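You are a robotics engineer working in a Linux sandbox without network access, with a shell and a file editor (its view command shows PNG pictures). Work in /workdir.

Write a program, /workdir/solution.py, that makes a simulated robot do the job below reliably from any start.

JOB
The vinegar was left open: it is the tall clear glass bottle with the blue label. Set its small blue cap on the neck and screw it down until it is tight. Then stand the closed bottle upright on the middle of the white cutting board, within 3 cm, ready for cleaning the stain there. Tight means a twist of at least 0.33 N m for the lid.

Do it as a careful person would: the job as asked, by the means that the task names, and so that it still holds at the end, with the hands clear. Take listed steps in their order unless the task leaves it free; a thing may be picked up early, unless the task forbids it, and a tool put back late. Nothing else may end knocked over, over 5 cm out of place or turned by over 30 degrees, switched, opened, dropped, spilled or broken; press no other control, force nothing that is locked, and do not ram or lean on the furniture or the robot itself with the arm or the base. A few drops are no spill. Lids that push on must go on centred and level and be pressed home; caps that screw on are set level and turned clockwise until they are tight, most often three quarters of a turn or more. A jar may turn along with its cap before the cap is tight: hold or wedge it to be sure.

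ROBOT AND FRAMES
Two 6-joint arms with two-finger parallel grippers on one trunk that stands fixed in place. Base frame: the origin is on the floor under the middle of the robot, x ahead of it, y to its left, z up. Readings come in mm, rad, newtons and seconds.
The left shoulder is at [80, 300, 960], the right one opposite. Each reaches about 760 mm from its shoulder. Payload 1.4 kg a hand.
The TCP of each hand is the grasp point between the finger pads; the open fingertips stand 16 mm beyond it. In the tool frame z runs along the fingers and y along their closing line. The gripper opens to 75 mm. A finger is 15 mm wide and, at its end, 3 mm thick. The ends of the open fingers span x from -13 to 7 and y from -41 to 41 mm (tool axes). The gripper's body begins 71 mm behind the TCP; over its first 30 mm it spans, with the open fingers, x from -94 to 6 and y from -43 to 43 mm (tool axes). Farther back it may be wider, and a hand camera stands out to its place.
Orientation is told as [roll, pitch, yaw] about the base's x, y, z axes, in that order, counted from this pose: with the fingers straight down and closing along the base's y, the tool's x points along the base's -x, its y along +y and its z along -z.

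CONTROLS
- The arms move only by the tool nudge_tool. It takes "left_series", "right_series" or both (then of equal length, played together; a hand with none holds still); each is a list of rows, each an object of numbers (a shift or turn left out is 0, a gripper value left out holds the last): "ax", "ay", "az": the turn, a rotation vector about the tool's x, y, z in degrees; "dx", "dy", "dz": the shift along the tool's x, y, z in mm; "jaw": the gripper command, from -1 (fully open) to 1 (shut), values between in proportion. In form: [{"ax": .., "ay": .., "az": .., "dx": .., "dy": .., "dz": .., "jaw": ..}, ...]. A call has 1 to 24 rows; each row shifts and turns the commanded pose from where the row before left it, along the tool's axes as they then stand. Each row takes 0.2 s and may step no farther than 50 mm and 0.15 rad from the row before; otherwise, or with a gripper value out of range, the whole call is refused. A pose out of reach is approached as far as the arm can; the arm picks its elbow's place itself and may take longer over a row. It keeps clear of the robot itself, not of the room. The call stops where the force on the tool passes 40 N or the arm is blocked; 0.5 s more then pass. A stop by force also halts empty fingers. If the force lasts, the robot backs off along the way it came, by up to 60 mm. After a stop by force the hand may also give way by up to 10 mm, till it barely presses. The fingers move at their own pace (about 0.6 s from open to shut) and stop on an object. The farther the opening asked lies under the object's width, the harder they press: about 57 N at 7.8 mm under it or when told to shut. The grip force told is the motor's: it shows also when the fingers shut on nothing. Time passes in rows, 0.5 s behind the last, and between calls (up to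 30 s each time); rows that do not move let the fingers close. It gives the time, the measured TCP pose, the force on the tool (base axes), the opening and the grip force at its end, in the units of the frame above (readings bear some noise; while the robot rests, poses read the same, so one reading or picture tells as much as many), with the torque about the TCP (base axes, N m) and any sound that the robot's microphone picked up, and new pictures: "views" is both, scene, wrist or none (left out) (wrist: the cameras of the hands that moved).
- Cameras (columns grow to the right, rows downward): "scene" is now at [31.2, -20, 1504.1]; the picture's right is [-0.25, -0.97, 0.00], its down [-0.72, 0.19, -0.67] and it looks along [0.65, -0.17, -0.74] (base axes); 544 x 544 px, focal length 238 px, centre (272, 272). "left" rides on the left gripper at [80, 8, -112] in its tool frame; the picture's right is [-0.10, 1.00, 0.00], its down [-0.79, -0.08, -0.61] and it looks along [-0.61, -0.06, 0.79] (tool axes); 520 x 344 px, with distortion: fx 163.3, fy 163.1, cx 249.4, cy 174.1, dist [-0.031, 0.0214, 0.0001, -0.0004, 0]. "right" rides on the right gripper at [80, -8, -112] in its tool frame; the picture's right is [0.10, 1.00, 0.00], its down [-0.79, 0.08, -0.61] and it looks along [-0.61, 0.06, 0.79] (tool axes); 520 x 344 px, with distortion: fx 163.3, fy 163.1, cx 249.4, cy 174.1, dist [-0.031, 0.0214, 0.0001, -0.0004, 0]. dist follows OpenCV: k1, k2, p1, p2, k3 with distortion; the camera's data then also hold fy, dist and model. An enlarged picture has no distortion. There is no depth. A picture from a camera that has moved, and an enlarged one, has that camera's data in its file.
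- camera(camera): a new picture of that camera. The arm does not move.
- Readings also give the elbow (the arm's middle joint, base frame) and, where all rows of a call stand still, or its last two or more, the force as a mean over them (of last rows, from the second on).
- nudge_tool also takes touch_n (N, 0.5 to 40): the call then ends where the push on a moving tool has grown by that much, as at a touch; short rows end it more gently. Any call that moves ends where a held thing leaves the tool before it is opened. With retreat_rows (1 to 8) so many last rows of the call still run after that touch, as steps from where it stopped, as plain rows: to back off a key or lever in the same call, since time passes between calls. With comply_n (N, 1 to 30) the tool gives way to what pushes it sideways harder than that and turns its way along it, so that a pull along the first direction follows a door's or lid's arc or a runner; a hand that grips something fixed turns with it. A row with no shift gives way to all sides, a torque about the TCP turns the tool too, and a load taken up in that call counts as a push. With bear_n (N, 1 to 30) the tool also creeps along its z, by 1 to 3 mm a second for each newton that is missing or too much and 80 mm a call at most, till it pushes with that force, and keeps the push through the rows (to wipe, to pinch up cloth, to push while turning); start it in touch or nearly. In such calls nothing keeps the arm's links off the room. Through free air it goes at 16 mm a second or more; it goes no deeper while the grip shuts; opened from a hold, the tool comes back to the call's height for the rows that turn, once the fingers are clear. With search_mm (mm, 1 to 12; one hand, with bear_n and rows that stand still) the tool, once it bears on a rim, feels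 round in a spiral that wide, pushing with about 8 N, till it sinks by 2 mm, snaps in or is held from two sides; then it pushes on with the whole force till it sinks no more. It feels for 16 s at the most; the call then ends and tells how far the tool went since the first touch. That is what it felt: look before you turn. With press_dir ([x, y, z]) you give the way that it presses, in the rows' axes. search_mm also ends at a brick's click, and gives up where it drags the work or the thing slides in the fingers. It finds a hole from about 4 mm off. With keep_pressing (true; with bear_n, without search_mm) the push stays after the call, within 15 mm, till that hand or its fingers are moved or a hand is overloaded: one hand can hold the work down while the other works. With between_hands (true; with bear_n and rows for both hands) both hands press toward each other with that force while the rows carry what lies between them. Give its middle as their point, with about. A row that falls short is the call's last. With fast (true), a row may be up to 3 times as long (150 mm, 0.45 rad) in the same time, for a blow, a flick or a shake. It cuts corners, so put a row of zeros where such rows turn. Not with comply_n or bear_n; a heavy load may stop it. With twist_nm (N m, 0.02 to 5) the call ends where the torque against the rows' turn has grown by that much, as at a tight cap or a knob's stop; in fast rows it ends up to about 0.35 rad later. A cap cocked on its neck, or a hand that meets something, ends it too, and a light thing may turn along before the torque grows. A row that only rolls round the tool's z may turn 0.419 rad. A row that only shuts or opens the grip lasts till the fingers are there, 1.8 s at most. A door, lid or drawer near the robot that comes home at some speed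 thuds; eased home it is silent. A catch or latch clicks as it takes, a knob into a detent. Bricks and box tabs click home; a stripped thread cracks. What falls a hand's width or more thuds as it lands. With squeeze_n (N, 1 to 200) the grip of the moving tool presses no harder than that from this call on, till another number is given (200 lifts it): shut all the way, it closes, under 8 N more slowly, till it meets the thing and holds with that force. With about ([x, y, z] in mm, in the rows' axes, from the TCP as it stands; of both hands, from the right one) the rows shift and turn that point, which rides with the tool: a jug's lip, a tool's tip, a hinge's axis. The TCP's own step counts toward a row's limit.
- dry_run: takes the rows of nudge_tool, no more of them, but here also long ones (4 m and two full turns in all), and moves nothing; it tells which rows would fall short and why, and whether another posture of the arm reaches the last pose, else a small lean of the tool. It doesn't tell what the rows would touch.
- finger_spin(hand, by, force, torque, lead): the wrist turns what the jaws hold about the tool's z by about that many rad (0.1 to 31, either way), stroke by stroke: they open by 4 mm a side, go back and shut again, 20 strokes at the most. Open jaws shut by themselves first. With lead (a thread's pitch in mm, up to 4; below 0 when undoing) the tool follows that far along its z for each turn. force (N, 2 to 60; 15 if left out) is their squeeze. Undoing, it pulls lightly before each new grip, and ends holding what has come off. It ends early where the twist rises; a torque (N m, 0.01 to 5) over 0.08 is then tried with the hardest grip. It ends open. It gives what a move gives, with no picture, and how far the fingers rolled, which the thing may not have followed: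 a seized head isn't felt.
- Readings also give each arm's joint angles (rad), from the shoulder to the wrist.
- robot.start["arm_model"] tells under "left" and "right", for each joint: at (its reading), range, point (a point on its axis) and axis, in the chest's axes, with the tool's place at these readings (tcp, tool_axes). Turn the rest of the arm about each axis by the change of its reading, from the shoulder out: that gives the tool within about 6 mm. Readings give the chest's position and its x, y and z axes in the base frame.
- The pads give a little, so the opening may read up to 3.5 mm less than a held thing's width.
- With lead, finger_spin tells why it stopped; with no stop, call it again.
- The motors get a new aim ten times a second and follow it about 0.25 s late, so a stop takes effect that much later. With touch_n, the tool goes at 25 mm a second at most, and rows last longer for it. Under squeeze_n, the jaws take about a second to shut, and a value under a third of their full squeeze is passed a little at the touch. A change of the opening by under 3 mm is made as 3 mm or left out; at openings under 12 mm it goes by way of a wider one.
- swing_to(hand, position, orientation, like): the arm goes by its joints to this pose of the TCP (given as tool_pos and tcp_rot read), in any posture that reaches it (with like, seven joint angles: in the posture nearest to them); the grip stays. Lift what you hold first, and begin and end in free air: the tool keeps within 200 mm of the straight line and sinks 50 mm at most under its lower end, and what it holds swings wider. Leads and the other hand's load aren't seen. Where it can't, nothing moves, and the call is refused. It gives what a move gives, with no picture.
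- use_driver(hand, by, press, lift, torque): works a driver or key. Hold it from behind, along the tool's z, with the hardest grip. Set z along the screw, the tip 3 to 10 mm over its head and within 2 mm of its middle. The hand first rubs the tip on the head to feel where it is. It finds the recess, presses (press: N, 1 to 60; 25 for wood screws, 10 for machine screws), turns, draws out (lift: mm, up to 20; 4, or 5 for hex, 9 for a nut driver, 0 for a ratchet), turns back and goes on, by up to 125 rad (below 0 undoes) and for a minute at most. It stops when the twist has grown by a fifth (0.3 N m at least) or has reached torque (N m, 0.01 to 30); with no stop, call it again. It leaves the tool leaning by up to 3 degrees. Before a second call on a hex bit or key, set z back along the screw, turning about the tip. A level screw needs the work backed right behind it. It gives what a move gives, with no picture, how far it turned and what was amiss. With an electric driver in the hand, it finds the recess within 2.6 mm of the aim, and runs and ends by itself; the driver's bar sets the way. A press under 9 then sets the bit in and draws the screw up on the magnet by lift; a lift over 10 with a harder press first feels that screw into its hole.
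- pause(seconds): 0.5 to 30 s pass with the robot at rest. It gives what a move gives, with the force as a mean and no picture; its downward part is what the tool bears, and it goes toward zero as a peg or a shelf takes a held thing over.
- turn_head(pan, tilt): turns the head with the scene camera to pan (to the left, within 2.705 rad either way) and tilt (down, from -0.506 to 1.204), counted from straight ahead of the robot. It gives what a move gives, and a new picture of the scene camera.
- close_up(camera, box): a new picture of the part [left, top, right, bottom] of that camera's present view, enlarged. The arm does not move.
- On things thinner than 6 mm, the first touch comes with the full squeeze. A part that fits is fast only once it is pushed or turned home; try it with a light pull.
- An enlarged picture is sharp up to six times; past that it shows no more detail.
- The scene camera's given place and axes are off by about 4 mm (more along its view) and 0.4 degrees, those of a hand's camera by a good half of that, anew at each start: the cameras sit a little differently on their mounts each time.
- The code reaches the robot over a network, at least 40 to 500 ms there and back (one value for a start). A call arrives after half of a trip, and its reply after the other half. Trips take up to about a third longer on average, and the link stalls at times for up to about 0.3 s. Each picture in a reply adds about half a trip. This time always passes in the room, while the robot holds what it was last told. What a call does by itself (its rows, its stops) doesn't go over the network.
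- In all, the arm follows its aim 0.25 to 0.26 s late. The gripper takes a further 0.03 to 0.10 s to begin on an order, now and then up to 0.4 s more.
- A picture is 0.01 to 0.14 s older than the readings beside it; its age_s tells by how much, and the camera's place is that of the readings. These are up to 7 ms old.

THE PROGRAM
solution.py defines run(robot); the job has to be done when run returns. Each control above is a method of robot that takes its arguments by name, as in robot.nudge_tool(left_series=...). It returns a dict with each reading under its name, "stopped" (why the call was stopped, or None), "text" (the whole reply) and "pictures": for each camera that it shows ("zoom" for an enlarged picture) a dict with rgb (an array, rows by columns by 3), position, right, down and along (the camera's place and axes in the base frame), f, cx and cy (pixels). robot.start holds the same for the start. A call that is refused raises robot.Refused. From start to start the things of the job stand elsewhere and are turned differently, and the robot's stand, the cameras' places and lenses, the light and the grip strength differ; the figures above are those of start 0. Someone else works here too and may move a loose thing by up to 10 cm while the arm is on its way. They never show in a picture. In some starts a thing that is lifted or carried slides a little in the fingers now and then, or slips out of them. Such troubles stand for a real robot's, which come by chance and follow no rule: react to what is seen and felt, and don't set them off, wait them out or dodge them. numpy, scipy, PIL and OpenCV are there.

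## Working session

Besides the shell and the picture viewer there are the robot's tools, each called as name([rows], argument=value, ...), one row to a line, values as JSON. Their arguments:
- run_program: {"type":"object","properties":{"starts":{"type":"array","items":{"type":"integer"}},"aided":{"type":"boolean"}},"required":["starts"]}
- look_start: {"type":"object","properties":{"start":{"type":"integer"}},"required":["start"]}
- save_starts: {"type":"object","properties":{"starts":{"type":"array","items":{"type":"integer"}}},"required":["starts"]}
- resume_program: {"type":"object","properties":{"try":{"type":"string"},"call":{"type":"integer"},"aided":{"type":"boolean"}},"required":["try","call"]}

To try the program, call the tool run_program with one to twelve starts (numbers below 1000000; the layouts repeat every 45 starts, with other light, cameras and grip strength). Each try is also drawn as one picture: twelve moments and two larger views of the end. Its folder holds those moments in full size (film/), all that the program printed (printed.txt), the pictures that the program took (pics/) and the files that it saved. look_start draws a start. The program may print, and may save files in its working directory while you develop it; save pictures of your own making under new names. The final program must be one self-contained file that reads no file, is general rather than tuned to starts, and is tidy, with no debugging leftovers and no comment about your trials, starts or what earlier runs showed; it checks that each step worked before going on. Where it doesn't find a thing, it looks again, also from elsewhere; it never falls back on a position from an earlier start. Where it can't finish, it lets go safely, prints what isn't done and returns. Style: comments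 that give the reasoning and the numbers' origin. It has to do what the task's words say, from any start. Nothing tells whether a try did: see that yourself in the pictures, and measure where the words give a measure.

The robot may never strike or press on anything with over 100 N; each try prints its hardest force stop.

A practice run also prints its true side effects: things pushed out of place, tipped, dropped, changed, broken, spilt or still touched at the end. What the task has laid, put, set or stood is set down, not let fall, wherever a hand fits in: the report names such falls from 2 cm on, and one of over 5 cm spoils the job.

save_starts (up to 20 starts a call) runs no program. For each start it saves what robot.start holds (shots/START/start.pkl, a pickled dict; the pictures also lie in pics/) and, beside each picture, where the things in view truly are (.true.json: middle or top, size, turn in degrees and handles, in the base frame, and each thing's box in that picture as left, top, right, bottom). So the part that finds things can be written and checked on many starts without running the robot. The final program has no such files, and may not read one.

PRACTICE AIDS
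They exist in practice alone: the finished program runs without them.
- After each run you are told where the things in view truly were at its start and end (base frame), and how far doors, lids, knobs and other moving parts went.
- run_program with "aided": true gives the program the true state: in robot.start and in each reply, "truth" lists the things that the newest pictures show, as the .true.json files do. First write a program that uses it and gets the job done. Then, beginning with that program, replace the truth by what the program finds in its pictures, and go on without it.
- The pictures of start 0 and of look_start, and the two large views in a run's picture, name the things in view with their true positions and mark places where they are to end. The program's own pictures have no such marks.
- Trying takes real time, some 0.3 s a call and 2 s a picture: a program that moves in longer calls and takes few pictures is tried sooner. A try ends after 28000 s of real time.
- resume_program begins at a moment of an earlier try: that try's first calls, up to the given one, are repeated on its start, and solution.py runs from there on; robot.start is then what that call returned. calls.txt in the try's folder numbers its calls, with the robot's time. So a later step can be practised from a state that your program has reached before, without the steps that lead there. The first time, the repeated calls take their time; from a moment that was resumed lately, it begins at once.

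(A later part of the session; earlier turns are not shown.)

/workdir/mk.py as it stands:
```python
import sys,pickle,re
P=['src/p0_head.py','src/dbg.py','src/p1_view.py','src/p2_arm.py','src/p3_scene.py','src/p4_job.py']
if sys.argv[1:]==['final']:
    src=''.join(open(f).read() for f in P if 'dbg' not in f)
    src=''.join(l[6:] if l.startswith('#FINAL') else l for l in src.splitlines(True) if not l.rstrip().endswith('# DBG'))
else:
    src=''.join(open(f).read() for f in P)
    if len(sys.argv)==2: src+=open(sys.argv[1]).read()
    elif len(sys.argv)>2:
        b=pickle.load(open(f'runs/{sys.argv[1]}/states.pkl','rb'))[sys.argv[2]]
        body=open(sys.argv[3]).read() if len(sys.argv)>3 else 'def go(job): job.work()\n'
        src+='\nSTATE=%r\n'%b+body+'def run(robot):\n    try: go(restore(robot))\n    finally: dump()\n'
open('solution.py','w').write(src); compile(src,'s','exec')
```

```bash
cd /workdir && cp solution.py /tmp/dev_040.py && python3 mk.py final && wc solution.py && sed -n 1,420p solution.py
```

```text
 1353  9311 68645 solution.py
"""Screws the cap onto the vinegar bottle and stands the bottle on the cutting board.

The head camera tells roughly where bottle, cap and board are. A bottle that stands too far back for both hands is
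first fetched forward. The right hand then holds its body while the left one sets the cap on the neck and turns it
in strokes until the twist shows it tight. Last, the right hand carries the bottle to the middle of the board.

The arms are soft and their readings lie some degrees off. So each hand finds its thing again with its own camera
just before it grips, and every move is commanded with the give of the joints allowed for. Between steps the counter
is surveyed anew and the next step is chosen from what is seen: that makes good a slip or a thing that was moved.

Lengths are in mm, forces in N and twists in N m. Headings, leans and tilts are in degrees, other angles in rad.
"""
import cv2
import numpy as np
from scipy.linalg import block_diag
from scipy.ndimage import map_coordinates
from scipy.spatial.transform import Rotation

# ---------------------------------------------------------------------------------------------------------------------
# The things. All sizes are measured on them; where they stand is found in the pictures.

COUNTER = 850.0                         # height of the counter's top
SLAB = 30.0                             # thickness of its dark slab, over pale cupboards
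BOARD = np.array([190.0, 300.0, 11.0])  # width, length, thickness

BOTTLE_WEIGHT = 7.0
BODY_R, NECK_R, MOUTH_R = 33.0, 14.6, 13.7
# Clear glass hardly shows, so the bottle is known by the blue ring that the cap has left on its neck.
RING_R, RING_HALF = 15.42, 2.05         # radius, half height
RING_Z = 216.0                          # of its middle over the bottle's foot
TAPER_Z = (131.0, 196.0)                # between these heights the body narrows to the neck

CAP_R, CAP_TOP_R, CAP_LIP_R = 15.6, 14.6, 15.8
CAP_HALF = 8.8
# Height of the cap's middle over the ring's: resting on the mouth, resting on the thread, screwed down.
ON_MOUTH, ON_THREAD, HOME = 26.5, 14.5, 11.4

UP = np.array([0.0, 0.0, 1.0])


class Setback(Exception):
    """A step has not worked. The hands let go, and the job goes on from a new survey."""


def turn(rotation_vector):
    return Rotation.from_rotvec(rotation_vector).as_matrix()


def rotvec(R):
    return Rotation.from_matrix(R).as_rotvec()


def unit(v):
    return v / np.maximum(np.linalg.norm(v, axis=-1, keepdims=True), 1e-9)


def ahead(heading):
    return np.array([np.cos(np.radians(heading)), np.sin(np.radians(heading)), 0])


def tilt_of(axis):
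    return np.degrees(np.arccos(np.clip(axis[2], -1, 1)))


def level_grid(low, high, z, step):
    x, y = np.meshgrid(np.arange(low[0], high[0], step), np.arange(low[1], high[1], step), indexing="ij")
    return np.stack([x, y, np.full(x.shape, z)], -1)


def box_corners(low, high):
    return np.array(np.meshgrid(*zip(low, high)), float).reshape(3, -1).T


# ---------------------------------------------------------------------------------------------------------------------
# Pictures, and the outlines of cap and ring in them

class View:
    """A picture with its camera. R and t take the camera from where it is read to where it truly is."""

    def __init__(self, picture, R=np.eye(3), t=np.zeros(3)):
        self.rgb = np.asarray(picture["rgb"], np.float32)
        self.size = np.array(self.rgb.shape[1::-1])
        self.eye = R @ np.array(picture["position"], float) + t
        axes = np.array([picture["right"], picture["down"], picture["along"]], float)
        self.axes = Rotation.from_matrix(axes).as_matrix() @ R.T
        self.f = np.array([picture["f"], picture.get("fy") or picture["f"]], float)
        self.centre = np.array([picture["cx"], picture["cy"]], float)
        # Only the radial distortion counts: the tangential one stays under half a pixel.
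        dist = picture.get("dist")
        self.k = None if dist is None else np.array(dist, float)[[0, 1, 4]]

    def stretch(self, r2):
        return 1 + r2 * (self.k[0] + r2 * (self.k[1] + r2 * self.k[2]))

    def project(self, points):
        X = (np.asarray(points) - self.eye) @ self.axes.T
        d = X[..., :2] / np.maximum(X[..., 2:], 1.0)
        if self.k is not None:
            d = d * self.stretch((d * d).sum(-1, keepdims=True))
        return d * self.f + self.centre

    def rays(self, pixels):
        d = (np.asarray(pixels) - self.centre) / self.f
        if self.k is not None:
            r = np.linspace(0.001, 2.2, 200)  # in focal lengths, out past the picture's corners
            gain = self.stretch(r * r)
            d = d / np.interp(np.linalg.norm(d, axis=-1, keepdims=True), r * gain, gain)
        return unit(np.concatenate([d, np.ones_like(d[..., :1])], -1) @ self.axes)

    def px_per_mm(self, point):
        return self.f[0] / max((point - self.eye) @ self.axes[2], 1.0)

    def raised(self, points, rise):
        """The places that show at the same pixels as the points, but lie so much higher."""
        return points + (self.eye - points) * rise / (self.eye[2] - points[..., 2:])


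def blur(image, sigma=0.8):
    """The default is just enough to even out the cameras' grain."""
    return cv2.GaussianBlur(image, (0, 0), sigma)


def sample(image, pixels):
    return map_coordinates(image, [pixels[..., 1] - 0.5, pixels[..., 0] - 0.5], order=1)


def blueness(rgb):
    """1 for the cap's blue, in light or shade; 0 for grey, white and the turquoise wall, which are as green as blue."""
    return np.clip((rgb[..., 2] - rgb[..., 1]) / (rgb[..., 2] + 25) / 0.35, 0, 1)


def slopes(image, sigma, faint):
    """Which way the image rises at each pixel; slopes well over `faint` count as 1, however strong they are."""
    gy, gx = np.gradient(blur(image, sigma))
    norm = np.hypot(gx, gy) + faint
    return gx / norm, gy / norm


def rise_across(slope, points, normals):
    return sample(slope[0], points) * normals[..., 0] + sample(slope[1], points) * normals[..., 1]


# A shape gives the edges of a round thing that show to an eye so high over its middle. An edge is a list of
# (radius, angle from the side that faces the eye, height over the middle). All run the same way round the outline,
# which tells outside from inside. Arcs end 25 degrees before the flanks, where the corners are rounded.

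def arc(r, h, start, end, n=14):
    return [(r, a, h) for a in np.radians(np.linspace(start, end, n + 1))]


def flank(r, side, h0, h1, n=10):
    return [(r, side * np.pi / 2, h) for h in np.linspace(h0, h1, n + 1)]


def cap_top(height):
    return arc(CAP_TOP_R, CAP_HALF, 115, 245) if height > CAP_HALF else arc(CAP_TOP_R, CAP_HALF, 65, -65)


def screwed_cap_shape(height):
    """Without the lower rim, which may merge with the ring."""
    return [flank(CAP_R, 1, -6, 6), cap_top(height), flank(CAP_R, -1, 6, -6)]


def closed_top_shape(height):
    """From afar, a screwed cap and the ring under it are one blue patch."""
    return [arc(RING_R, -HOME - RING_HALF, -65, 65), flank(CAP_R, 1, -12, 6), cap_top(height), flank(CAP_R, -1, 6, -12)]


def cap_shape(height):
    return [arc(CAP_R, -CAP_HALF, -65, 65)] + screwed_cap_shape(height)


def seated_cap_shape(height):
    """The fingers hide the flanks of a held cap, all but the lip at their foot."""
    return [arc(CAP_R, -CAP_HALF, -65, 65), flank(CAP_LIP_R, 1, -8.3, -6.9, 6),
            cap_top(height), flank(CAP_LIP_R, -1, -6.9, -8.3, 6)]


def held_cap_shape(height):
    """In the air and seen from below, the far half of the rim is the outline."""
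    edges = seated_cap_shape(height)
    return edges if height > -CAP_HALF else [arc(CAP_R, -CAP_HALF, -115, -245)] + edges[1:]


def ring_shape(height):
    """Only the ring's near side; the face that shows ends at the glass."""
    low, high = (RING_R, MOUTH_R) if height > 0 else (NECK_R, RING_R)
    return [arc(low, -RING_HALF, -65, 65), flank(RING_R, 1, -0.7 * RING_HALF, 0.7 * RING_HALF),
            arc(high, RING_HALF, 65, -65), flank(RING_R, -1, 0.7 * RING_HALF, -0.7 * RING_HALF)]


def trace(view, edges, centres, axis=UP):
    """For each edge, its points in the picture and their outward normals, with the thing at each of the centres."""
    centres = np.atleast_2d(centres)
    to_eye = view.eye - centres
    front = unit(to_eye - (to_eye @ axis)[:, None] * axis)[:, None]
    side = np.cross(axis, front)
    traced = []
    for edge in edges:
        r, a, h = np.array(edge).T[..., None]
        u = view.project(centres[:, None] + r * np.cos(a) * front + r * np.sin(a) * side + h * axis)
        d = unit(u[:, 1:] - u[:, :-1])
        traced.append(((u[:, 1:] + u[:, :-1]) / 2, np.stack([-d[..., 1], d[..., 0]], -1)))
    return traced


def search(view, shape, centres, grain, axis=UP, near=False):
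    """Scores centres that lie `grain` apart, from 0 to 1, by how well blue gives way to other colours at all edges.

    From near by, a cap in the hand's shadow is more dark than blue, so darkness counts too, and one lost edge is
    forgiven.
    """
    middle = centres.mean(0)
    sigma = max(0.8, 0.6 * grain * view.px_per_mm(middle))  # so wide that no edge falls between two centres
    rgb = blur(view.rgb)
    cues = [(blueness(rgb) + np.clip((rgb[..., 2] - rgb[..., 1]) / 80, 0, 1)) / 2]
    if near and shape is not ring_shape:
        cues.append(1 - np.sqrt(np.minimum(rgb.mean(2), 100) / 100))
    cues = [slopes(cue, sigma, 0.06 / sigma) for cue in cues]
    edges = [edge[::2] for edge in shape((view.eye - middle) @ axis)]
    score = np.ones(len(centres))
    for points, normals in trace(view, edges, centres, axis):
        fall = np.max([-rise_across(cue, points, normals) for cue in cues], 0).mean(1)
        score *= (np.maximum(fall, 0.15 * near) + 0.05) ** (1 / len(edges))
    return score


def frustum(view, near, spread, grain):
    """Centres within `spread` of `near`. Depth shows only in a thing's size, so its steps are longer: each moves
    an edge 20 mm from the centre by one grain."""
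    ray = near - view.eye
    a = unit(np.cross(view.axes[1], ray))
    b = unit(np.cross(ray, a))
    across = np.arange(-spread, spread + 0.01, grain)
    step = grain / 20
    count = np.ceil(spread / np.linalg.norm(ray) / step)
    A, B, D = [g.reshape(-1, 1) for g in np.meshgrid(across, across, np.arange(-count, count + 0.5) * step)]
    return view.eye + (ray + A * a + B * b) * (1 + D)


def refine(view, shape, centre, axis, shifts, turns):
    """Draws the shape's edges onto the picture's. Gives centre, axis and the share of each edge that was found.

    The rows of `shifts` and `turns` are the ways in which the thing may lie off, each as long as is likely.
    """
    scale = view.px_per_mm(centre)
    rgb = blur(view.rgb, max(0.8, 0.15 * scale))
    edges = shape((view.eye - centre) @ axis)
    ways = block_diag(shifts, turns)
    x, each_way = np.zeros(len(ways)), np.eye(len(ways))

    def placed(x):
        return centre + (x @ ways)[:3], turn((x @ ways)[3:]) @ axis

    def outline(x):
        return [np.concatenate(part, 1)[0] for part in zip(*trace(view, edges, *placed(x)))]

    # The reach (mm) starts at the search's grain and narrows till the edges of glass and fingers lie outside it.
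    for reach in (1.6, 1.0, 0.6, 0.5):
        u, n = outline(x)
        offsets = np.arange(-reach * scale - 1.5, reach * scale + 1.6, 0.25)
        line = u[:, None] + n[:, None] * offsets[:, None]
        colour = np.stack([sample(rgb[..., i], line) for i in range(3)], -1)
        inner, drop, offsets = colour[:, :-4], colour[:, :-4] - colour[:, 4:], offsets[2:-2]
        # An edge is where blue ends, or where any colour follows on blue or on near black.
        on_thing = (blueness(inner) > 0.3) | (inner.mean(-1) < 50) & (drop.sum(-1) < 0)
        strength = np.maximum(drop[..., 2] - drop[..., 1], 0) + 0.25 * np.linalg.norm(drop, axis=-1) * on_thing
        strength *= np.exp(-0.5 * (offsets / (reach * scale + 1)) ** 2)
        best = strength.argmax(1)
        seen = (best > 0) & (best < len(offsets) - 1) & (strength.max(1) > 1.5)
        found = u + n * offsets[best][:, None]
        # Least squares in which stray points count less and less; 0.05 is an edge's scatter in mm, squared.
        for _ in range(4):
            u = outline(x)[0]
            miss = ((found - u) * n).sum(1) / scale
            J = np.stack([((outline(x + d)[0] - u) * n).sum(1) / scale / 0.001 for d in 0.001 * each_way], 1)
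            weight = seen / (1 + (miss / (0.25 * reach + 0.3 / scale)) ** 2) ** 2
            x = x + np.linalg.solve((J.T * weight) @ J + 0.05 * each_way, (J.T * weight) @ miss - 0.05 * x)
    good = seen & (np.abs(miss) < 0.3 + 0.5 / scale)
    shares = [part.mean() for part in np.split(good, np.cumsum([len(edge) - 1 for edge in edges])[:-1])]
    return *placed(x), np.array(shares)


def guesses(view, shape, centres, grain, axes):
    """Centres, axes and their scores, the likeliest first. At a coarse grain, half an outline at a wrong depth can
    score as well as a faint whole one, so each third of the depths gives its best."""
    bands = np.array_split(np.linalg.norm(centres - view.eye, axis=1).argsort(), 3 if grain > 1 else 1)
    for axis in axes:
        score = search(view, shape, centres, grain, axis, near=True)
        for best in sorted((band[score[band].argmax()] for band in bands), key=lambda i: -score[i]):
            yield centres[best], axis, score[best]


def fit(view, shape, centres, grain, axes, shifts, turns):
    """The centre and axis of a thing seen from near by. `axes` begins with the likeliest."""
    fits = []
    for centre, axis, score in guesses(view, shape, centres, grain, axes):
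        fits.append((*refine(view, shape, centre, axis, shifts, turns), score))
        # A wrong guess can match most of an outline, but only the right one matches nearly all of it.
        if fits[-1][2].mean() >= 0.92:
            break
    centre, axis, shares, score = max(fits, key=lambda f: f[2].mean())
    # One edge may be hidden, but not two. A clear sight scores 0.7; the more of it was found, the fainter it may be.
    if shares.mean() < 0.7 or np.sort(shares)[1] < 0.5 or score * shares.mean() < 0.38:
        raise Setback(f"the hand's camera does not show the {'bottle' if shape is ring_shape else 'cap'}")
    return centre, axis


# ---------------------------------------------------------------------------------------------------------------------
# What a hand's camera tells about the hand itself

def straight_edges(view):
    """The room's straight edges in a hand's picture: the normal of each one's plane of sight, the ray to its middle
    and its length in pixels."""
    rgb = 255 * (blur(view.rgb, 0.6) / 255) ** 0.7  # lifts the shadows
    finder = cv2.createLineSegmentDetector(cv2.LSD_REFINE_STD, 0.8, 0.6, 1.0)
    found = [np.zeros((0, 4))]
    # The turquoise paint ends in edges that show only in colour.
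    for image in (rgb.mean(2), 128 + 3 * blur(rgb[..., 0] - rgb[..., 1])):
        lines = finder.detect(np.clip(image, 0, 255).astype(np.uint8))[0]
        if lines is not None:
            found.append(lines.reshape(-1, 4) + 0.5)
    lines = np.vstack(found)
    length = np.linalg.norm(lines[:, 2:] - lines[:, :2], axis=1)
    x, y = (((lines[:, :2] + lines[:, 2:]) / 2 - view.centre) / view.f).T
    # The open gripper's outline in its own picture, in focal lengths from the centre.
    on_gripper = (y > -0.2) & (np.abs(x) < np.interp(y, [-0.2, 0.25, 0.5, 0.75, 1.2], [0.36, 0.78, 0.78, 0.6, 0.45]))
    keep = (length > 15) & ~on_gripper
    a, b = view.rays(lines[keep, :2]), view.rays(lines[keep, 2:])
    return unit(np.cross(a, b)), unit(a + b), length[keep]


def attitude_error(view, span):
    """The turn, of up to `span` degrees about each axis, that lays the edges of walls, cupboards and counter along
    the base's axes; and its covariance."""
    normal, middle, length = straight_edges(view)
    noise = 0.003 + 0.3 / length  # of an edge's direction: the lens, and a third of a pixel at its ends

    def misses(R):
        across = np.sqrt(np.maximum(1 - (middle @ np.swapaxes(R, -1, -2)) ** 2, 0.05))
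        return normal @ np.swapaxes(R, -1, -2) / across, across

    # First the best of all turns a degree apart; the nearest of them may still be 0.012 rad off.
    steps = np.radians(np.arange(-span, span + 0.1))
    turns = turn(np.stack(np.meshgrid(steps, steps, steps), -1).reshape(-1, 3))
    nearest = np.abs(misses(turns)[0]).min(2)
    R = turns[(np.exp(-0.5 * (nearest / np.hypot(noise, 0.012)) ** 2) @ length).argmax()]
    # Then least squares in which edges that follow no axis count less and less.
    each = np.arange(len(length))
    for i in range(12):
        miss, across = misses(R)
        axis = np.abs(miss).argmin(1)
        miss, scatter = miss[each, axis], np.hypot(noise, 0.012 * 0.6 ** i)
        weight = 1 / (scatter * (1 + (miss / scatter) ** 2 / 2)) ** 2
        J = np.cross(normal, R[axis]) / across[each, axis, None]
        info = (J.T * weight) @ J + np.eye(3) / 0.1 ** 2  # with no edges at all, it is known to 0.1 rad
        R = R @ turn(-np.linalg.solve(info, (J.T * weight) @ miss))
    return rotvec(R), np.linalg.inv(info)


def finger_middle(view, p, R):
    """How far along the tool's y the picture shows the middle between the fingers, and how well (0 to 1) their outer
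    edges mirror each other about it. The true middle is at 0, so this is the error of the camera's mount."""
    z, y = np.meshgrid(np.arange(-25, 13.0), np.arange(0, 65.05, 0.1), indexing="ij")
    x = np.full(y.shape, 7.0)  # the fingers' side that faces the camera
    light = np.sqrt(blur(view.rgb.mean(2), 0.7))
    a, b = [np.maximum(np.diff(sample(light, view.project(p + np.stack([x, side * y, z], -1) @ R.T))), 0)
            for side in (1, -1)]
    shifts = np.arange(-120, 121)  # in tenths of a mm, twice the error
    match = np.array([(a * np.roll(b, k, 1)).sum() for k in shifts]) / np.sqrt((a * a).sum() * (b * b).sum() + 1e-9)
    return 0.05 * shifts[match.argmax()], match.max()


# ---------------------------------------------------------------------------------------------------------------------
# The arms

FINGERS_DOWN = np.diag([-1.0, 1.0, -1.0])  # the tool's axes at the orientation [0, 0, 0]
FULL_OPENING = 75.0

# Each joint is a spring between its aim and its angle. These are measured on the arms, from shoulder to wrist:
STIFFNESS = np.array([80, 80, 80, 10, 10, 10]) * 1e3           # N mm per rad
FRICTION = np.array([3.6, 12, 9, 7.5, 4.5, 5]) * 1e-3          # rad by which a free joint stops short
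LOAD_FRICTION = np.array([0.1, 0.2, 0.14, 0.03, 0.03, 0.03])   # share of its give that a loaded joint adds to that
# The elbow is straight at 0.24 rad. Close to that, the arm settles too slowly to be aimed.
ELBOW_MIN = 0.45


def grip_axes(heading, lean):
    """The tool's axes with the fingers closing level, swung up by `lean` from straight down towards `heading`."""
    return turn(np.radians(heading) * UP) @ turn([0, -np.radians(lean), 0]) @ FINGERS_DOWN


def wrench(down=0.0, twist=0.0):
    """A push downwards and a twist about the upright, counterclockwise from above, in N and N mm."""
    return np.array([0, 0, -down, 0, 0, 1000 * twist])


def jaw_for(opening):
    return float(1 - 2 * opening / FULL_OPENING)


class Chain:
    """An arm's six joints, from robot.start["arm_model"]. `offset` is what they lie off their readings."""

    def __init__(self, start, side):
        model, axes, chest = start["arm_model"][side], np.array(start["chest axes"], float), start["chest position"]
        self.used = np.linalg.norm(model["axis"], axis=1) > 0.5  # one of the seven readings has no joint
        self.home = np.array(model["at"])[self.used]
        self.low, self.high = np.array(model["range"])[self.used].T
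        self.floor = np.where(np.arange(6) == 2, ELBOW_MIN, self.low)
        self.points = np.array(model["point"])[self.used] @ axes + chest
        self.axes = unit(np.array(model["axis"])[self.used] @ axes)
        self.tcp = np.array(model["tcp"]) @ axes + chest
        self.tool = Rotation.from_matrix((np.array(model["tool_axes"]) @ axes).T).as_matrix()
        self.offset = np.zeros(6)

    def forward(self, q):
        """The tool's place, its axes and the Jacobian."""
        R, t, points, axes = np.eye(3), np.zeros(3), [], []
        steps = turn(self.axes * (q + self.offset - self.home)[:, None])
```

```bash
cd /workdir && sed -n 420,880p solution.py
```

```text
        steps = turn(self.axes * (q + self.offset - self.home)[:, None])
        for point, axis, step in zip(self.points, self.axes, steps):
            points.append(R @ point + t)
            axes.append(R @ axis)
            R, t = R @ step, t + R @ (point - step @ point)
        p = R @ self.tcp + t
        return p, R @ self.tool, np.vstack([np.cross(axes, p - np.array(points)).T, np.array(axes).T])

    def inverse(self, p, R, q, low=None):
        """The joint angles near q that come closest to the pose, by damped least squares, and the mm they miss by."""
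        low = self.floor if low is None else low
        weight = np.array([1, 1, 1, 200, 200, 200.0])  # a turn counts as at the hand's length
        damping = 25 * np.eye(6)
        for _ in range(40):
            p1, R1, J = self.forward(q)
            miss, J = np.r_[p - p1, rotvec(R @ R1.T)] * weight, J * weight[:, None]
            dq = np.linalg.solve(J.T @ J + damping, J.T @ miss)
            stopped = (q + dq < low) | (q + dq > self.high)
            if stopped.any():  # the other joints make up for one at its limit
                dq, free = (np.clip(q + dq, low, self.high) - q) * stopped, J * ~stopped
                dq += np.linalg.solve(free.T @ free + damping, free.T @ (miss - J @ dq))
            if np.abs(dq).max() < 3e-5:
                break
            q = np.clip(q + dq * min(1, 0.3 / np.abs(dq).max()), low, self.high)
        return q, np.linalg.norm(miss)


class Link:
    """The robot's controls and its latest readings."""

    def __init__(self, robot):
        self.robot, self.reading = robot, dict(robot.start)

    def call(self, name, **arguments):
        try:
            reply = getattr(self.robot, name)(**arguments)
        except self.robot.Refused as refusal:
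            raise Setback(f"{name} was refused: {refusal}") from None
        self.reading.update(reply)
        return reply

    def enlarge(self, camera, view, points):
        """A picture of the part of the view that holds the points; it is sharp up to six times."""
        pixels = view.project(points)
        half = view.size / 2 * np.clip((np.ptp(pixels, axis=0) / view.size).max(), 1 / 6, 1)
        middle = np.clip((pixels.min(0) + pixels.max(0)) / 2, half, view.size - half)
        box = [int(round(v)) for v in np.r_[middle - half, middle + half]]
        return self.call("close_up", camera=camera, box=box)["pictures"]["zoom"]


class Arm:
    """Moves a hand to true poses, in the frame in which the head camera sees the counter."""

    def __init__(self, link, side):
        self.link, self.side = link, side
        self.as_read, self.actual = Chain(link.reading, side), Chain(link.reading, side)
        self.aim = self.read_pose()  # the commanded pose, which the rows of nudge_tool go on from
        self.shift = np.zeros(3)     # what the last sight of a thing showed the hand's place to be off by
        self.load = 0.0              # the weight that the commands allow for
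        self.attitudes, self.middles = [], []
        self.picture = None

    def read(self, name):
        return self.link.reading[f"{self.side}_{name}"]

    def read_pose(self):
        R = Rotation.from_euler("xyz", self.read("tcp_rot")).as_matrix() @ FINGERS_DOWN
        return np.array(self.read("tool_pos"), float), R

    def joints(self):
        """The joint readings, worked out from the tool's pose, which is read more finely."""
        q = np.array(self.read("joint angles"))[self.as_read.used]
        return self.as_read.inverse(*self.read_pose(), q, self.as_read.low - 0.1)[0]

    def pose(self):
        p, R, _ = self.actual.forward(self.joints())
        return p + self.shift, R

    def bearing(self, point):
        """The heading from the shoulder to the point."""
        d = point - self.actual.points[0]
        return np.degrees(np.arctan2(d[1], d[0]))

    def distance(self, points):
        return np.linalg.norm((points - self.actual.points[0])[..., :2], axis=-1)

    def reaches(self, p, R, margin=0.1):
        """The margin (rad) to each joint's limit leaves room for its give and for corrections."""
        q, miss = self.actual.inverse(p - self.shift, R, self.actual.home)
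        return miss < 1 and (q > self.actual.floor + margin).all() and (q < self.actual.high - margin).all()

    # ---- looking

    def view(self, picture):
        (p0, R0), (p, R) = self.read_pose(), self.pose()
        return View(picture, R @ R0.T, p - R @ R0.T @ p0 - R[:, 1] * np.median(self.middles or 0))

    def look(self):
        self.picture = self.link.call("camera", camera=self.side)["pictures"][self.side]
        return self.view(self.picture)

    def enlarge(self, points):
        return self.view(self.link.enlarge(self.side, self.view(self.picture), points))

    def measure(self, shape, near, spread, tilt=0.0):
        """The centre and axis of a thing in the last look, within `spread` of `near` and `tilt` of upright."""
        view = self.enlarge(box_corners(near - spread - CAP_R - 2, near + spread + CAP_R + 2))
        grain = max(0.8, spread / 16)
        centres = frustum(view, near, spread, grain)
        return fit(view, shape, centres, grain, [UP], 20 * np.eye(3), np.radians(tilt) * np.eye(3)[:2])

    def sight(self, shape, place, spread):
        """Finds a thing in the last look and takes it as the landmark for the hand's next moves. If it does not show,
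        the hand rises and looks again, which gives the thing another background."""
        try:
            seen = self.measure(shape, place, spread)[0]
        except Setback:
            p, R = self.pose()
            self.move(p + 20 * UP, R, step=15)
            self.look()
            seen = self.measure(shape, place, spread)[0]
        self.shift += place - seen

    def calibrate(self, span=3):
        """Takes a look, and fits the joints' offsets to the hand's true attitude in this and all earlier ones."""
        error, covariance = attitude_error(self.look(), span)
        J = self.actual.forward(self.joints())[2][3:]
        info = np.linalg.inv(covariance + np.radians(0.3) ** 2 * np.eye(3))  # the camera's mount is that uncertain
        self.attitudes.append((J, error + J @ self.actual.offset, info))
        trust = np.ones(len(self.attitudes))
        for _ in range(8):
            # The hand lies 2 to 6 degrees off but only some mm, so most of the error is in the wrist.
            A, b = np.diag(np.radians([0.7, 0.7, 0.7, 3, 3, 3]) ** -2.0), np.zeros(6)
            for weight, (J, seen, info) in zip(trust, self.attitudes):
                A, b = A + weight * J.T @ info @ J, b + weight * J.T @ info @ seen
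            offset = np.linalg.solve(A, b)
            # A look that is a degree at odds with the others has probably matched the wrong edges.
            trust = [1 / (1 + (np.linalg.norm(seen - J @ offset) / 0.015) ** 2) for J, seen, _ in self.attitudes]
        self.actual.offset = offset
        middle, match = finger_middle(View(self.picture), *self.read_pose())
        if match > 0.65:  # against a dark background, the fingers' edges do not show
            self.middles.append(middle)

    # ---- moving

    def commands(self, poses, push):
        """The joints' aims that bring the hand through the poses, bearing its load and pressing with `push`."""
        q = self.joints()
        anchor, way, commands = q.copy(), np.zeros(6), []
        for (p, R), extra in zip(poses, np.broadcast_to(push, (len(poses), 6))):
            q, miss = self.actual.inverse(p - self.shift, R, q)
            if miss > 12:  # more than the open fingers forgive
                raise Setback(f"the {self.side} hand cannot reach {p.round()}")
            # Friction holds each joint back against the way it last went; 0.0012 rad is under a mm at the hand.
            moved = np.abs(q - anchor) > 0.0012
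            way[moved], anchor[moved] = np.sign(q - anchor)[moved], q[moved]
            give = self.actual.forward(q)[2].T @ (extra + wrench(down=-self.load)) / STIFFNESS
            lead = give + way * (FRICTION + LOAD_FRICTION * np.abs(give))
            commands.append(np.clip(q + lead, self.as_read.floor, self.as_read.high))
        return commands

    def send(self, name, **arguments):
        stopped = self.link.call(name, **arguments)["stopped"]
        if stopped:
            self.aim = self.read_pose()
            raise Setback(stopped)

    def follow(self, poses, push=np.zeros(6), opening=None):
        """Goes through the poses, one row each where they are close enough (50 mm, 0.15 rad; 24 rows a call)."""
        rows, aim = [], self.aim
        for command in self.commands(poses, push):
            (p0, R0), (p1, R1, _) = aim, self.as_read.forward(command)
            w = rotvec(R0.T @ R1)
            n = int(max(np.linalg.norm(p1 - p0) / 48, np.linalg.norm(w) / 0.145)) + 1
            for k in range(n):
                step = np.r_[(R0 @ turn(w * k / n)).T @ (p1 - p0), np.degrees(w)] / n
                rows.append(dict(zip(("dx", "dy", "dz", "ax", "ay", "az"), map(float, step))))
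            aim = p1, R1
        if opening is not None:
            rows[0]["jaw"] = jaw_for(opening)
        for i in range(0, len(rows), 24):
            self.send("nudge_tool", **{self.side + "_series": rows[i:i + 24]})
        self.aim = aim

    def move(self, p, R, step=35, **options):
        """Goes straight to the pose, by at most `step` mm a row, and gives the miss. It eases in and out, or the soft
        arm would swing; that makes the middle of the way 1.5 times as fast as its mean."""
        p0, R0 = self.pose()
        w = rotvec(R0.T @ R)
        n = int(1.5 * max(np.linalg.norm(p - p0) / step, np.linalg.norm(w) / (step * 0.003), 3)) + 1
        f = np.arange(1, n + 1) / n
        self.follow([(p0 + (p - p0) * s, R0 @ turn(w * s)) for s in f * f * (3 - 2 * f)], **options)
        return self.pose()[0] - p

    def place(self, p, R, within=1.5, height=3.0, **options):
        """Moves until the hand is there. Its height is the least sure, as the shoulder has the most friction."""
        for _ in range(4):
            miss = self.move(p, R, **options)
            if np.linalg.norm(miss[:2]) < within and abs(miss[2]) < height:
                break
            self.bear(-0.3 * np.clip(miss[2], -10, 10))

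    def relax(self):
        """Aims the hand at where it is, so that it does not spring off when it lets go."""
        self.move(*self.pose())

    def heave(self, p, R):
        """Moves under a load and gives the miss. The arm yields about 12 mm per N, and nudge_tool would take an aim
        that far over the hand for a blocked arm."""
        command, like = self.commands([(p, R)], np.zeros(6))[0], np.zeros(7)
        like[self.as_read.used] = command
        p1, R1, _ = self.as_read.forward(command)
        orientation = Rotation.from_matrix(R1 @ FINGERS_DOWN).as_euler("xyz")
        self.send("swing_to", hand=self.side, position=p1.tolist(), orientation=orientation.tolist(),
                  like=like.tolist())
        self.aim = p1, R1
        return self.pose()[0] - p

    def bear(self, sag):
        """Allows for the further weight that would make the hand sag by so many mm."""
        J = self.actual.forward(self.joints())[2][2]
        self.load += sag / (J * J / STIFFNESS).sum()

    def grip(self, force):
        self.link.call("nudge_tool", **{self.side + "_series": [{"jaw": 1}]}, squeeze_n=force)

    def holds(self, width, tolerance):
        """The pads give, so the opening reads about a mm under the width."""
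        return abs(self.read("opening") + 1 - width) < tolerance

    def open(self, opening=FULL_OPENING):
        self.link.call("nudge_tool", **{self.side + "_series": [{"jaw": jaw_for(opening)}]})


# ---------------------------------------------------------------------------------------------------------------------
# Finding the things from afar. `low` and `high` are the corners of the stretch of counter that is searched in a view;
# `views` is a list of such views, each with its corners.

def brightness(view, points):
    return np.sqrt(sample(blur(view.rgb.mean(2), 0.7), view.project(points)) / 255)


def find_edge(view):
    """The x of the counter's front, where the pale cupboards give way to the dark slab. The robot stands square to
    it, between a hand's length and an arm's length away."""
    grid = level_grid((380, -450), (680, 350), COUNTER - SLAB, 2.0)
    light = brightness(view, grid)
    return float(grid[3 + np.median(light[:-6] - light[6:], axis=1).argmax(), 0, 0])


def find_board(view, low, high, step):
    """The middle and turn of a bright rectangle of the board's size, or None. Its sides may lie a step off."""
    middle, reach = (np.array(low) + high) / 2, np.linalg.norm(np.subtract(high, low)) / 2
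    # The board's sides show as well as its top, and make it look a little larger.
    half = np.round((BOARD[:2] + [8, 3]) / 2 / step).astype(int)
    square = level_grid((-reach, -reach), (reach, reach), COUNTER + BOARD[2] / 2, step)
    # From the dark counter to white is about 0.4 on this scale; a little over half of it on all four sides will do.
    best, board = 0.22, None
    for angle in np.radians(np.arange(-90, 90, 2.0)):
        grid = square @ turn(angle * UP).T + np.r_[middle, 0]
        light = brightness(view, grid).astype(np.float32)
        score = 1.0
        for axis, side in enumerate([(2 * half[1] - 8, 1), (1, 2 * half[0] - 8)]):  # less the round corners
            along = cv2.blur(light, side)
            rise = sum(np.roll(along, -k, axis) - np.roll(along, k, axis) for k in (1, 2)) / 2
            score = score * np.maximum(np.roll(rise, half[axis], axis), 0)
            score = score * np.maximum(-np.roll(rise, -half[axis], axis), 0)
        i = np.unravel_index(score.argmax(), score.shape)
        if score[i] ** 0.25 > best:
            best, board = score[i] ** 0.25, (grid[i][:2], angle)
    return board


def off_board(board, points):
    """How far outside the board's outline the points lie; below 0 on it."""
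    middle, angle = board
    beyond = np.abs((points[..., :2] - middle) @ turn(angle * UP)[:2, :2]) - BOARD[:2] / 2
    return np.linalg.norm(np.maximum(beyond, 0), axis=-1) + np.minimum(beyond.max(-1), 0)


def best_place(views, board, shape, height, weigh):
    """The best score and centre for a blue shape so high over counter or board. `weigh` adds further evidence."""
    best = 0, None
    for view, low, high in views:
        centres = level_grid(low, high, COUNTER + height, 1.5).reshape(-1, 3)
        centres[off_board(board, centres) < 0, 2] += BOARD[2]
        # Only places whose near side is blue are worth scoring.
        near_side = centres + 13 * unit((view.eye - centres) * [1, 1, 0])
        centres = centres[sample(blueness(blur(view.rgb)), view.project(near_side)) > 0.3]
        if len(centres):
            score = search(view, shape, centres, 1.5) * weigh(view, centres)
            if score.max() > best[0]:
                best = score.max(), centres[score.argmax()]
    return best


def solid_blue(view, centres):
    """The share of blue inside a cap's outline at each centre; print on a label does not fill it."""
    patch = view.px_per_mm(centres.mean(0)) * level_grid((-9, -9), (10, 10), 0, 3)[..., :2].reshape(-1, 2)
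    return (sample(blueness(blur(view.rgb)), view.project(centres)[:, None] + patch) > 0.4).mean(1)


def bottle_below(view, rings):
    """From 0 to 1, how clearly the flanks and the foot of an upright bottle show under each ring. Glass may be
    lighter or darker than what lies behind it, and edges that cross its outline count against it."""
    slope = slopes(np.sqrt(view.rgb.mean(2) / 255), 1.5 * view.px_per_mm(rings.mean(0)), 0.006)
    steps = np.linspace(0, 2, 21)
    radii = np.interp(steps, [0, 1, 2], [BODY_R, BODY_R, 16])
    heights = np.interp(steps, [0, 1, 2], [21, TAPER_Z[0], TAPER_Z[1] - 5]) - RING_Z
    edges = [[(r, side * np.pi / 2, h) for r, h in zip(radii, heights)] for side in (1, -1)]
    edges.append(arc(BODY_R - 1, 3 - RING_Z, -60, 60, 8))
    shows = [(rise_across(slope, u, n) ** 2 - rise_across(slope, u, n[..., ::-1] * [1, -1]) ** 2).mean(1)
             for u, n in trace(view, edges, rings)]
    return np.maximum(np.mean(shows, 0), 0)


def find_bottle(views, board, may_be_capped):
    """The middle of the ring and whether the cap is on, or None."""
    score, ring = best_place(views, board, ring_shape, RING_Z, bottle_below)
    capped = False
    if may_be_capped:
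        cap_score, cap = best_place(views, board, closed_top_shape, RING_Z + HOME,
                                    lambda view, caps: solid_blue(view, caps) * bottle_below(view, caps - HOME * UP))
        # A closed bottle shows most of its ring too, but an open one has nothing solid blue over it.
        if cap_score > 0.7 * score:
            score, ring, capped = cap_score, cap - HOME * UP, True
    # A clear sight scores 0.5, and half of that where the top merges with a blue thing behind it. Other blue things
    # have no bottle's outline under them and stay near 0.1.
    return (ring, capped) if score > 0.18 else None


def find_cap(views, board, ring):
    """The middle of the loose cap, or None."""
    def weigh(view, caps):
        # What shows where the bottle's body is, is its blue label.
        sights = np.linspace(caps, view.raised(caps, TAPER_Z[0]), 30)
        return solid_blue(view, caps) * (np.linalg.norm((sights - ring)[..., :2], axis=-1).min(0) > BODY_R + 7)

    score, cap = best_place(views, board, cap_shape, CAP_HALF, weigh)
    # A clear sight scores 0.7. Part of a larger blue thing, such as the mug, matches two of the four edges at best.
    return cap if score > 0.55 else None


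# ---------------------------------------------------------------------------------------------------------------------
# The job

# The mouth is higher than the shoulders, where the fingers cannot point down. At this lean the left hand can swing
# 70 degrees round the neck, and its camera sees cap and ring from the side.
TURN_LEAN, STROKE = 65, 70
# At that lean the camera hangs lower than the fingertips and needs the counter's edge; at this one it does not.
STEEP_LEAN = 45
# Near the bottle's centre of weight, and so low that the gripper does not hide the ring from the other hand.
BODY_LEAN, BODY_Z = 70, 88.0
# Level fingers reach farthest, and a bottle held just under its ring hangs upright by itself.
NECK_LEAN, NECK_Z = 93, 197.0
CAP_OPENING, STROKE_OPENING = 52, 48  # 10 and 8 mm to spare on each side of the cap

# Squeezes. The cap is thin, so it gets the harder one only for the last few degrees.
BOTTLE_SQUEEZE, CAP_SQUEEZE, TIGHTENING_SQUEEZE = 60, 32, 50
# Twists as the arms read them. Their joints' friction adds up to 0.15, which is all that a free cap reads.
# TIGHT is the 0.33 that is asked for, that friction, and as much again to be sure.
SNUG, TIGHT, JUST_TIGHT = 0.22, 0.6, 0.48

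# Points on the hand in the tool's axes: the corners of the gripper's body, the outline of the fingers at
# CAP_OPENING, and the camera.
FINGER = ((0, 30, 16), (0, 40, -25), (-45, 42, -30), (-44, 62, -70))
HAND = np.array([(x, y, z) for x in (6, -44, -94) for y in (-43, 0, 43) for z in (-71, -101)]
                + [(x, side * y, z) for side in (1, -1) for x, y, z in FINGER], float)
CAMERA, CAMERA_R = np.array([80.0, 0, -112]), 18.0


def cap_grip(cap, heading, lean):
    """The pose that takes a cap off the counter. The fingers' lowest corner, 16 mm beyond the TCP and 7 mm to its
    side, stays 2 mm above it."""
    corner = 16 * np.cos(np.radians(lean)) + 7 * np.sin(np.radians(lean))
    return cap + (corner + 2 - CAP_HALF) * UP - 2 * ahead(heading), grip_axes(heading, lean)


def room_by_bottle(p, R, ring):
    """The level gap between a hand at this pose and the bottle."""
    points = p + np.vstack([HAND, CAMERA]) @ R.T
    radius = np.interp(points[:, 2] - ring[2] + RING_Z, TAPER_Z, [BODY_R, RING_R])
    radius[-1] += CAMERA_R
    return (np.linalg.norm(points[:, :2] - ring[:2], axis=1) - radius).min()


class Job:
    def __init__(self, robot):
        self.link = Link(robot)
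        self.left, self.right = Arm(self.link, "left"), Arm(self.link, "right")
        self.edge = find_edge(View(robot.start["pictures"]["scene"]))
        self.board = self.ring = self.cap = None  # from the last survey; `cap` only while it lies on the counter
        self.calibrated = False
        self.seated = self.capped = self.tight = False  # the cap was set on; is seen on; was felt and seen tight
        self.cap_lean = None                 # while the left hand carries the cap: the lean at which it took it
        self.held = self.held_axis = None    # the cap's middle and axis in the left tool's axes
        self.lifted = self.bound_for = None  # while a hand bears the bottle: what set_down needs; where it is to go

    # ---- looking round

    def rest(self, arm):
        """Back from the counter and out of the head camera's way."""
        if arm is self.left:
            arm.move(np.array([320.0, 400, 980]), grip_axes(10, 35))
        else:
            arm.move(np.array([270.0, -500, 980]), grip_axes(-10, 35))

    def calibrate(self):
        """Three postures, all in front of the counter, tell the joints' offsets apart."""
        for arm, side in ((self.left, 1), (self.right, -1)):
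            arm.calibrate(span=9)
            arm.move(np.array([360.0, 300 * side, 970]), grip_axes(0, 15))  # up first, clear of the counter's edge
            arm.place(np.array([400.0, 240 * side, 1020]), grip_axes(-20 * side, 70), within=5, height=5)
            arm.calibrate()
            self.rest(arm)
            arm.calibrate()
        self.calibrated = True

    def stretches(self):
        """The counter as far as the arms reach, in two overlapping boxes as high as the bottle."""
        return [((self.edge - 20, y0, COUNTER), (self.edge + 340, y1, COUNTER + 250))
                for y0, y1 in ((-110, 380), (-600, 120))]

    def head_views(self, pan, tilt):
        wide = View(self.link.call("turn_head", pan=pan, tilt=tilt)["pictures"]["scene"])
        self.edge = find_edge(wide)
        return [(View(self.link.enlarge("scene", wide, box_corners(low, high))), low[:2], high[:2])
                for low, high in self.stretches()]

    def hand_views(self, arm, y, heading):
        """From over the counter's front, leaning so that the bottle's neck shows under the fingers."""
        arm.move(np.array([self.edge - 70, y, COUNTER + 270]), grip_axes(heading, 50))
        arm.calibrate()
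        views = [(arm.enlarge(box_corners(low, high)), low[:2], high[:2]) for low, high in self.stretches()]
        self.rest(arm)
        return views

    def lookouts(self):
        """The head sees best; the hands see what one thing hides behind another."""
        yield self.head_views(-0.05, 0.75)
        yield self.head_views(-0.2, 0.9)
        yield self.hand_views(self.left, 330, -30)
        yield self.hand_views(self.right, -300, 15)

    def survey(self):
        """Finds the board, the bottle and the cap, from as many places as it takes."""
        board = ring = None
        capped, views = False, []
        for left_stretch, right_stretch in self.lookouts():
            views += left_stretch, right_stretch
            # The coarser search is for a hand's slanting view, in which the board's size is less sure.
            board = board or find_board(*right_stretch, step=3.0) or find_board(*right_stretch, step=4.5)
            if board and (ring is None or self.seated and not capped):
                ring, capped = find_bottle(views, board, self.seated) or (ring, capped)
            if ring is None:
                continue
            loose = not capped and self.cap_lean is None
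            cap = find_cap(views, board, ring) if loose else None
            if cap is not None or not loose:
                self.board, self.ring, self.cap, self.capped = board, ring, cap, capped
                self.tight = self.tight and capped
```

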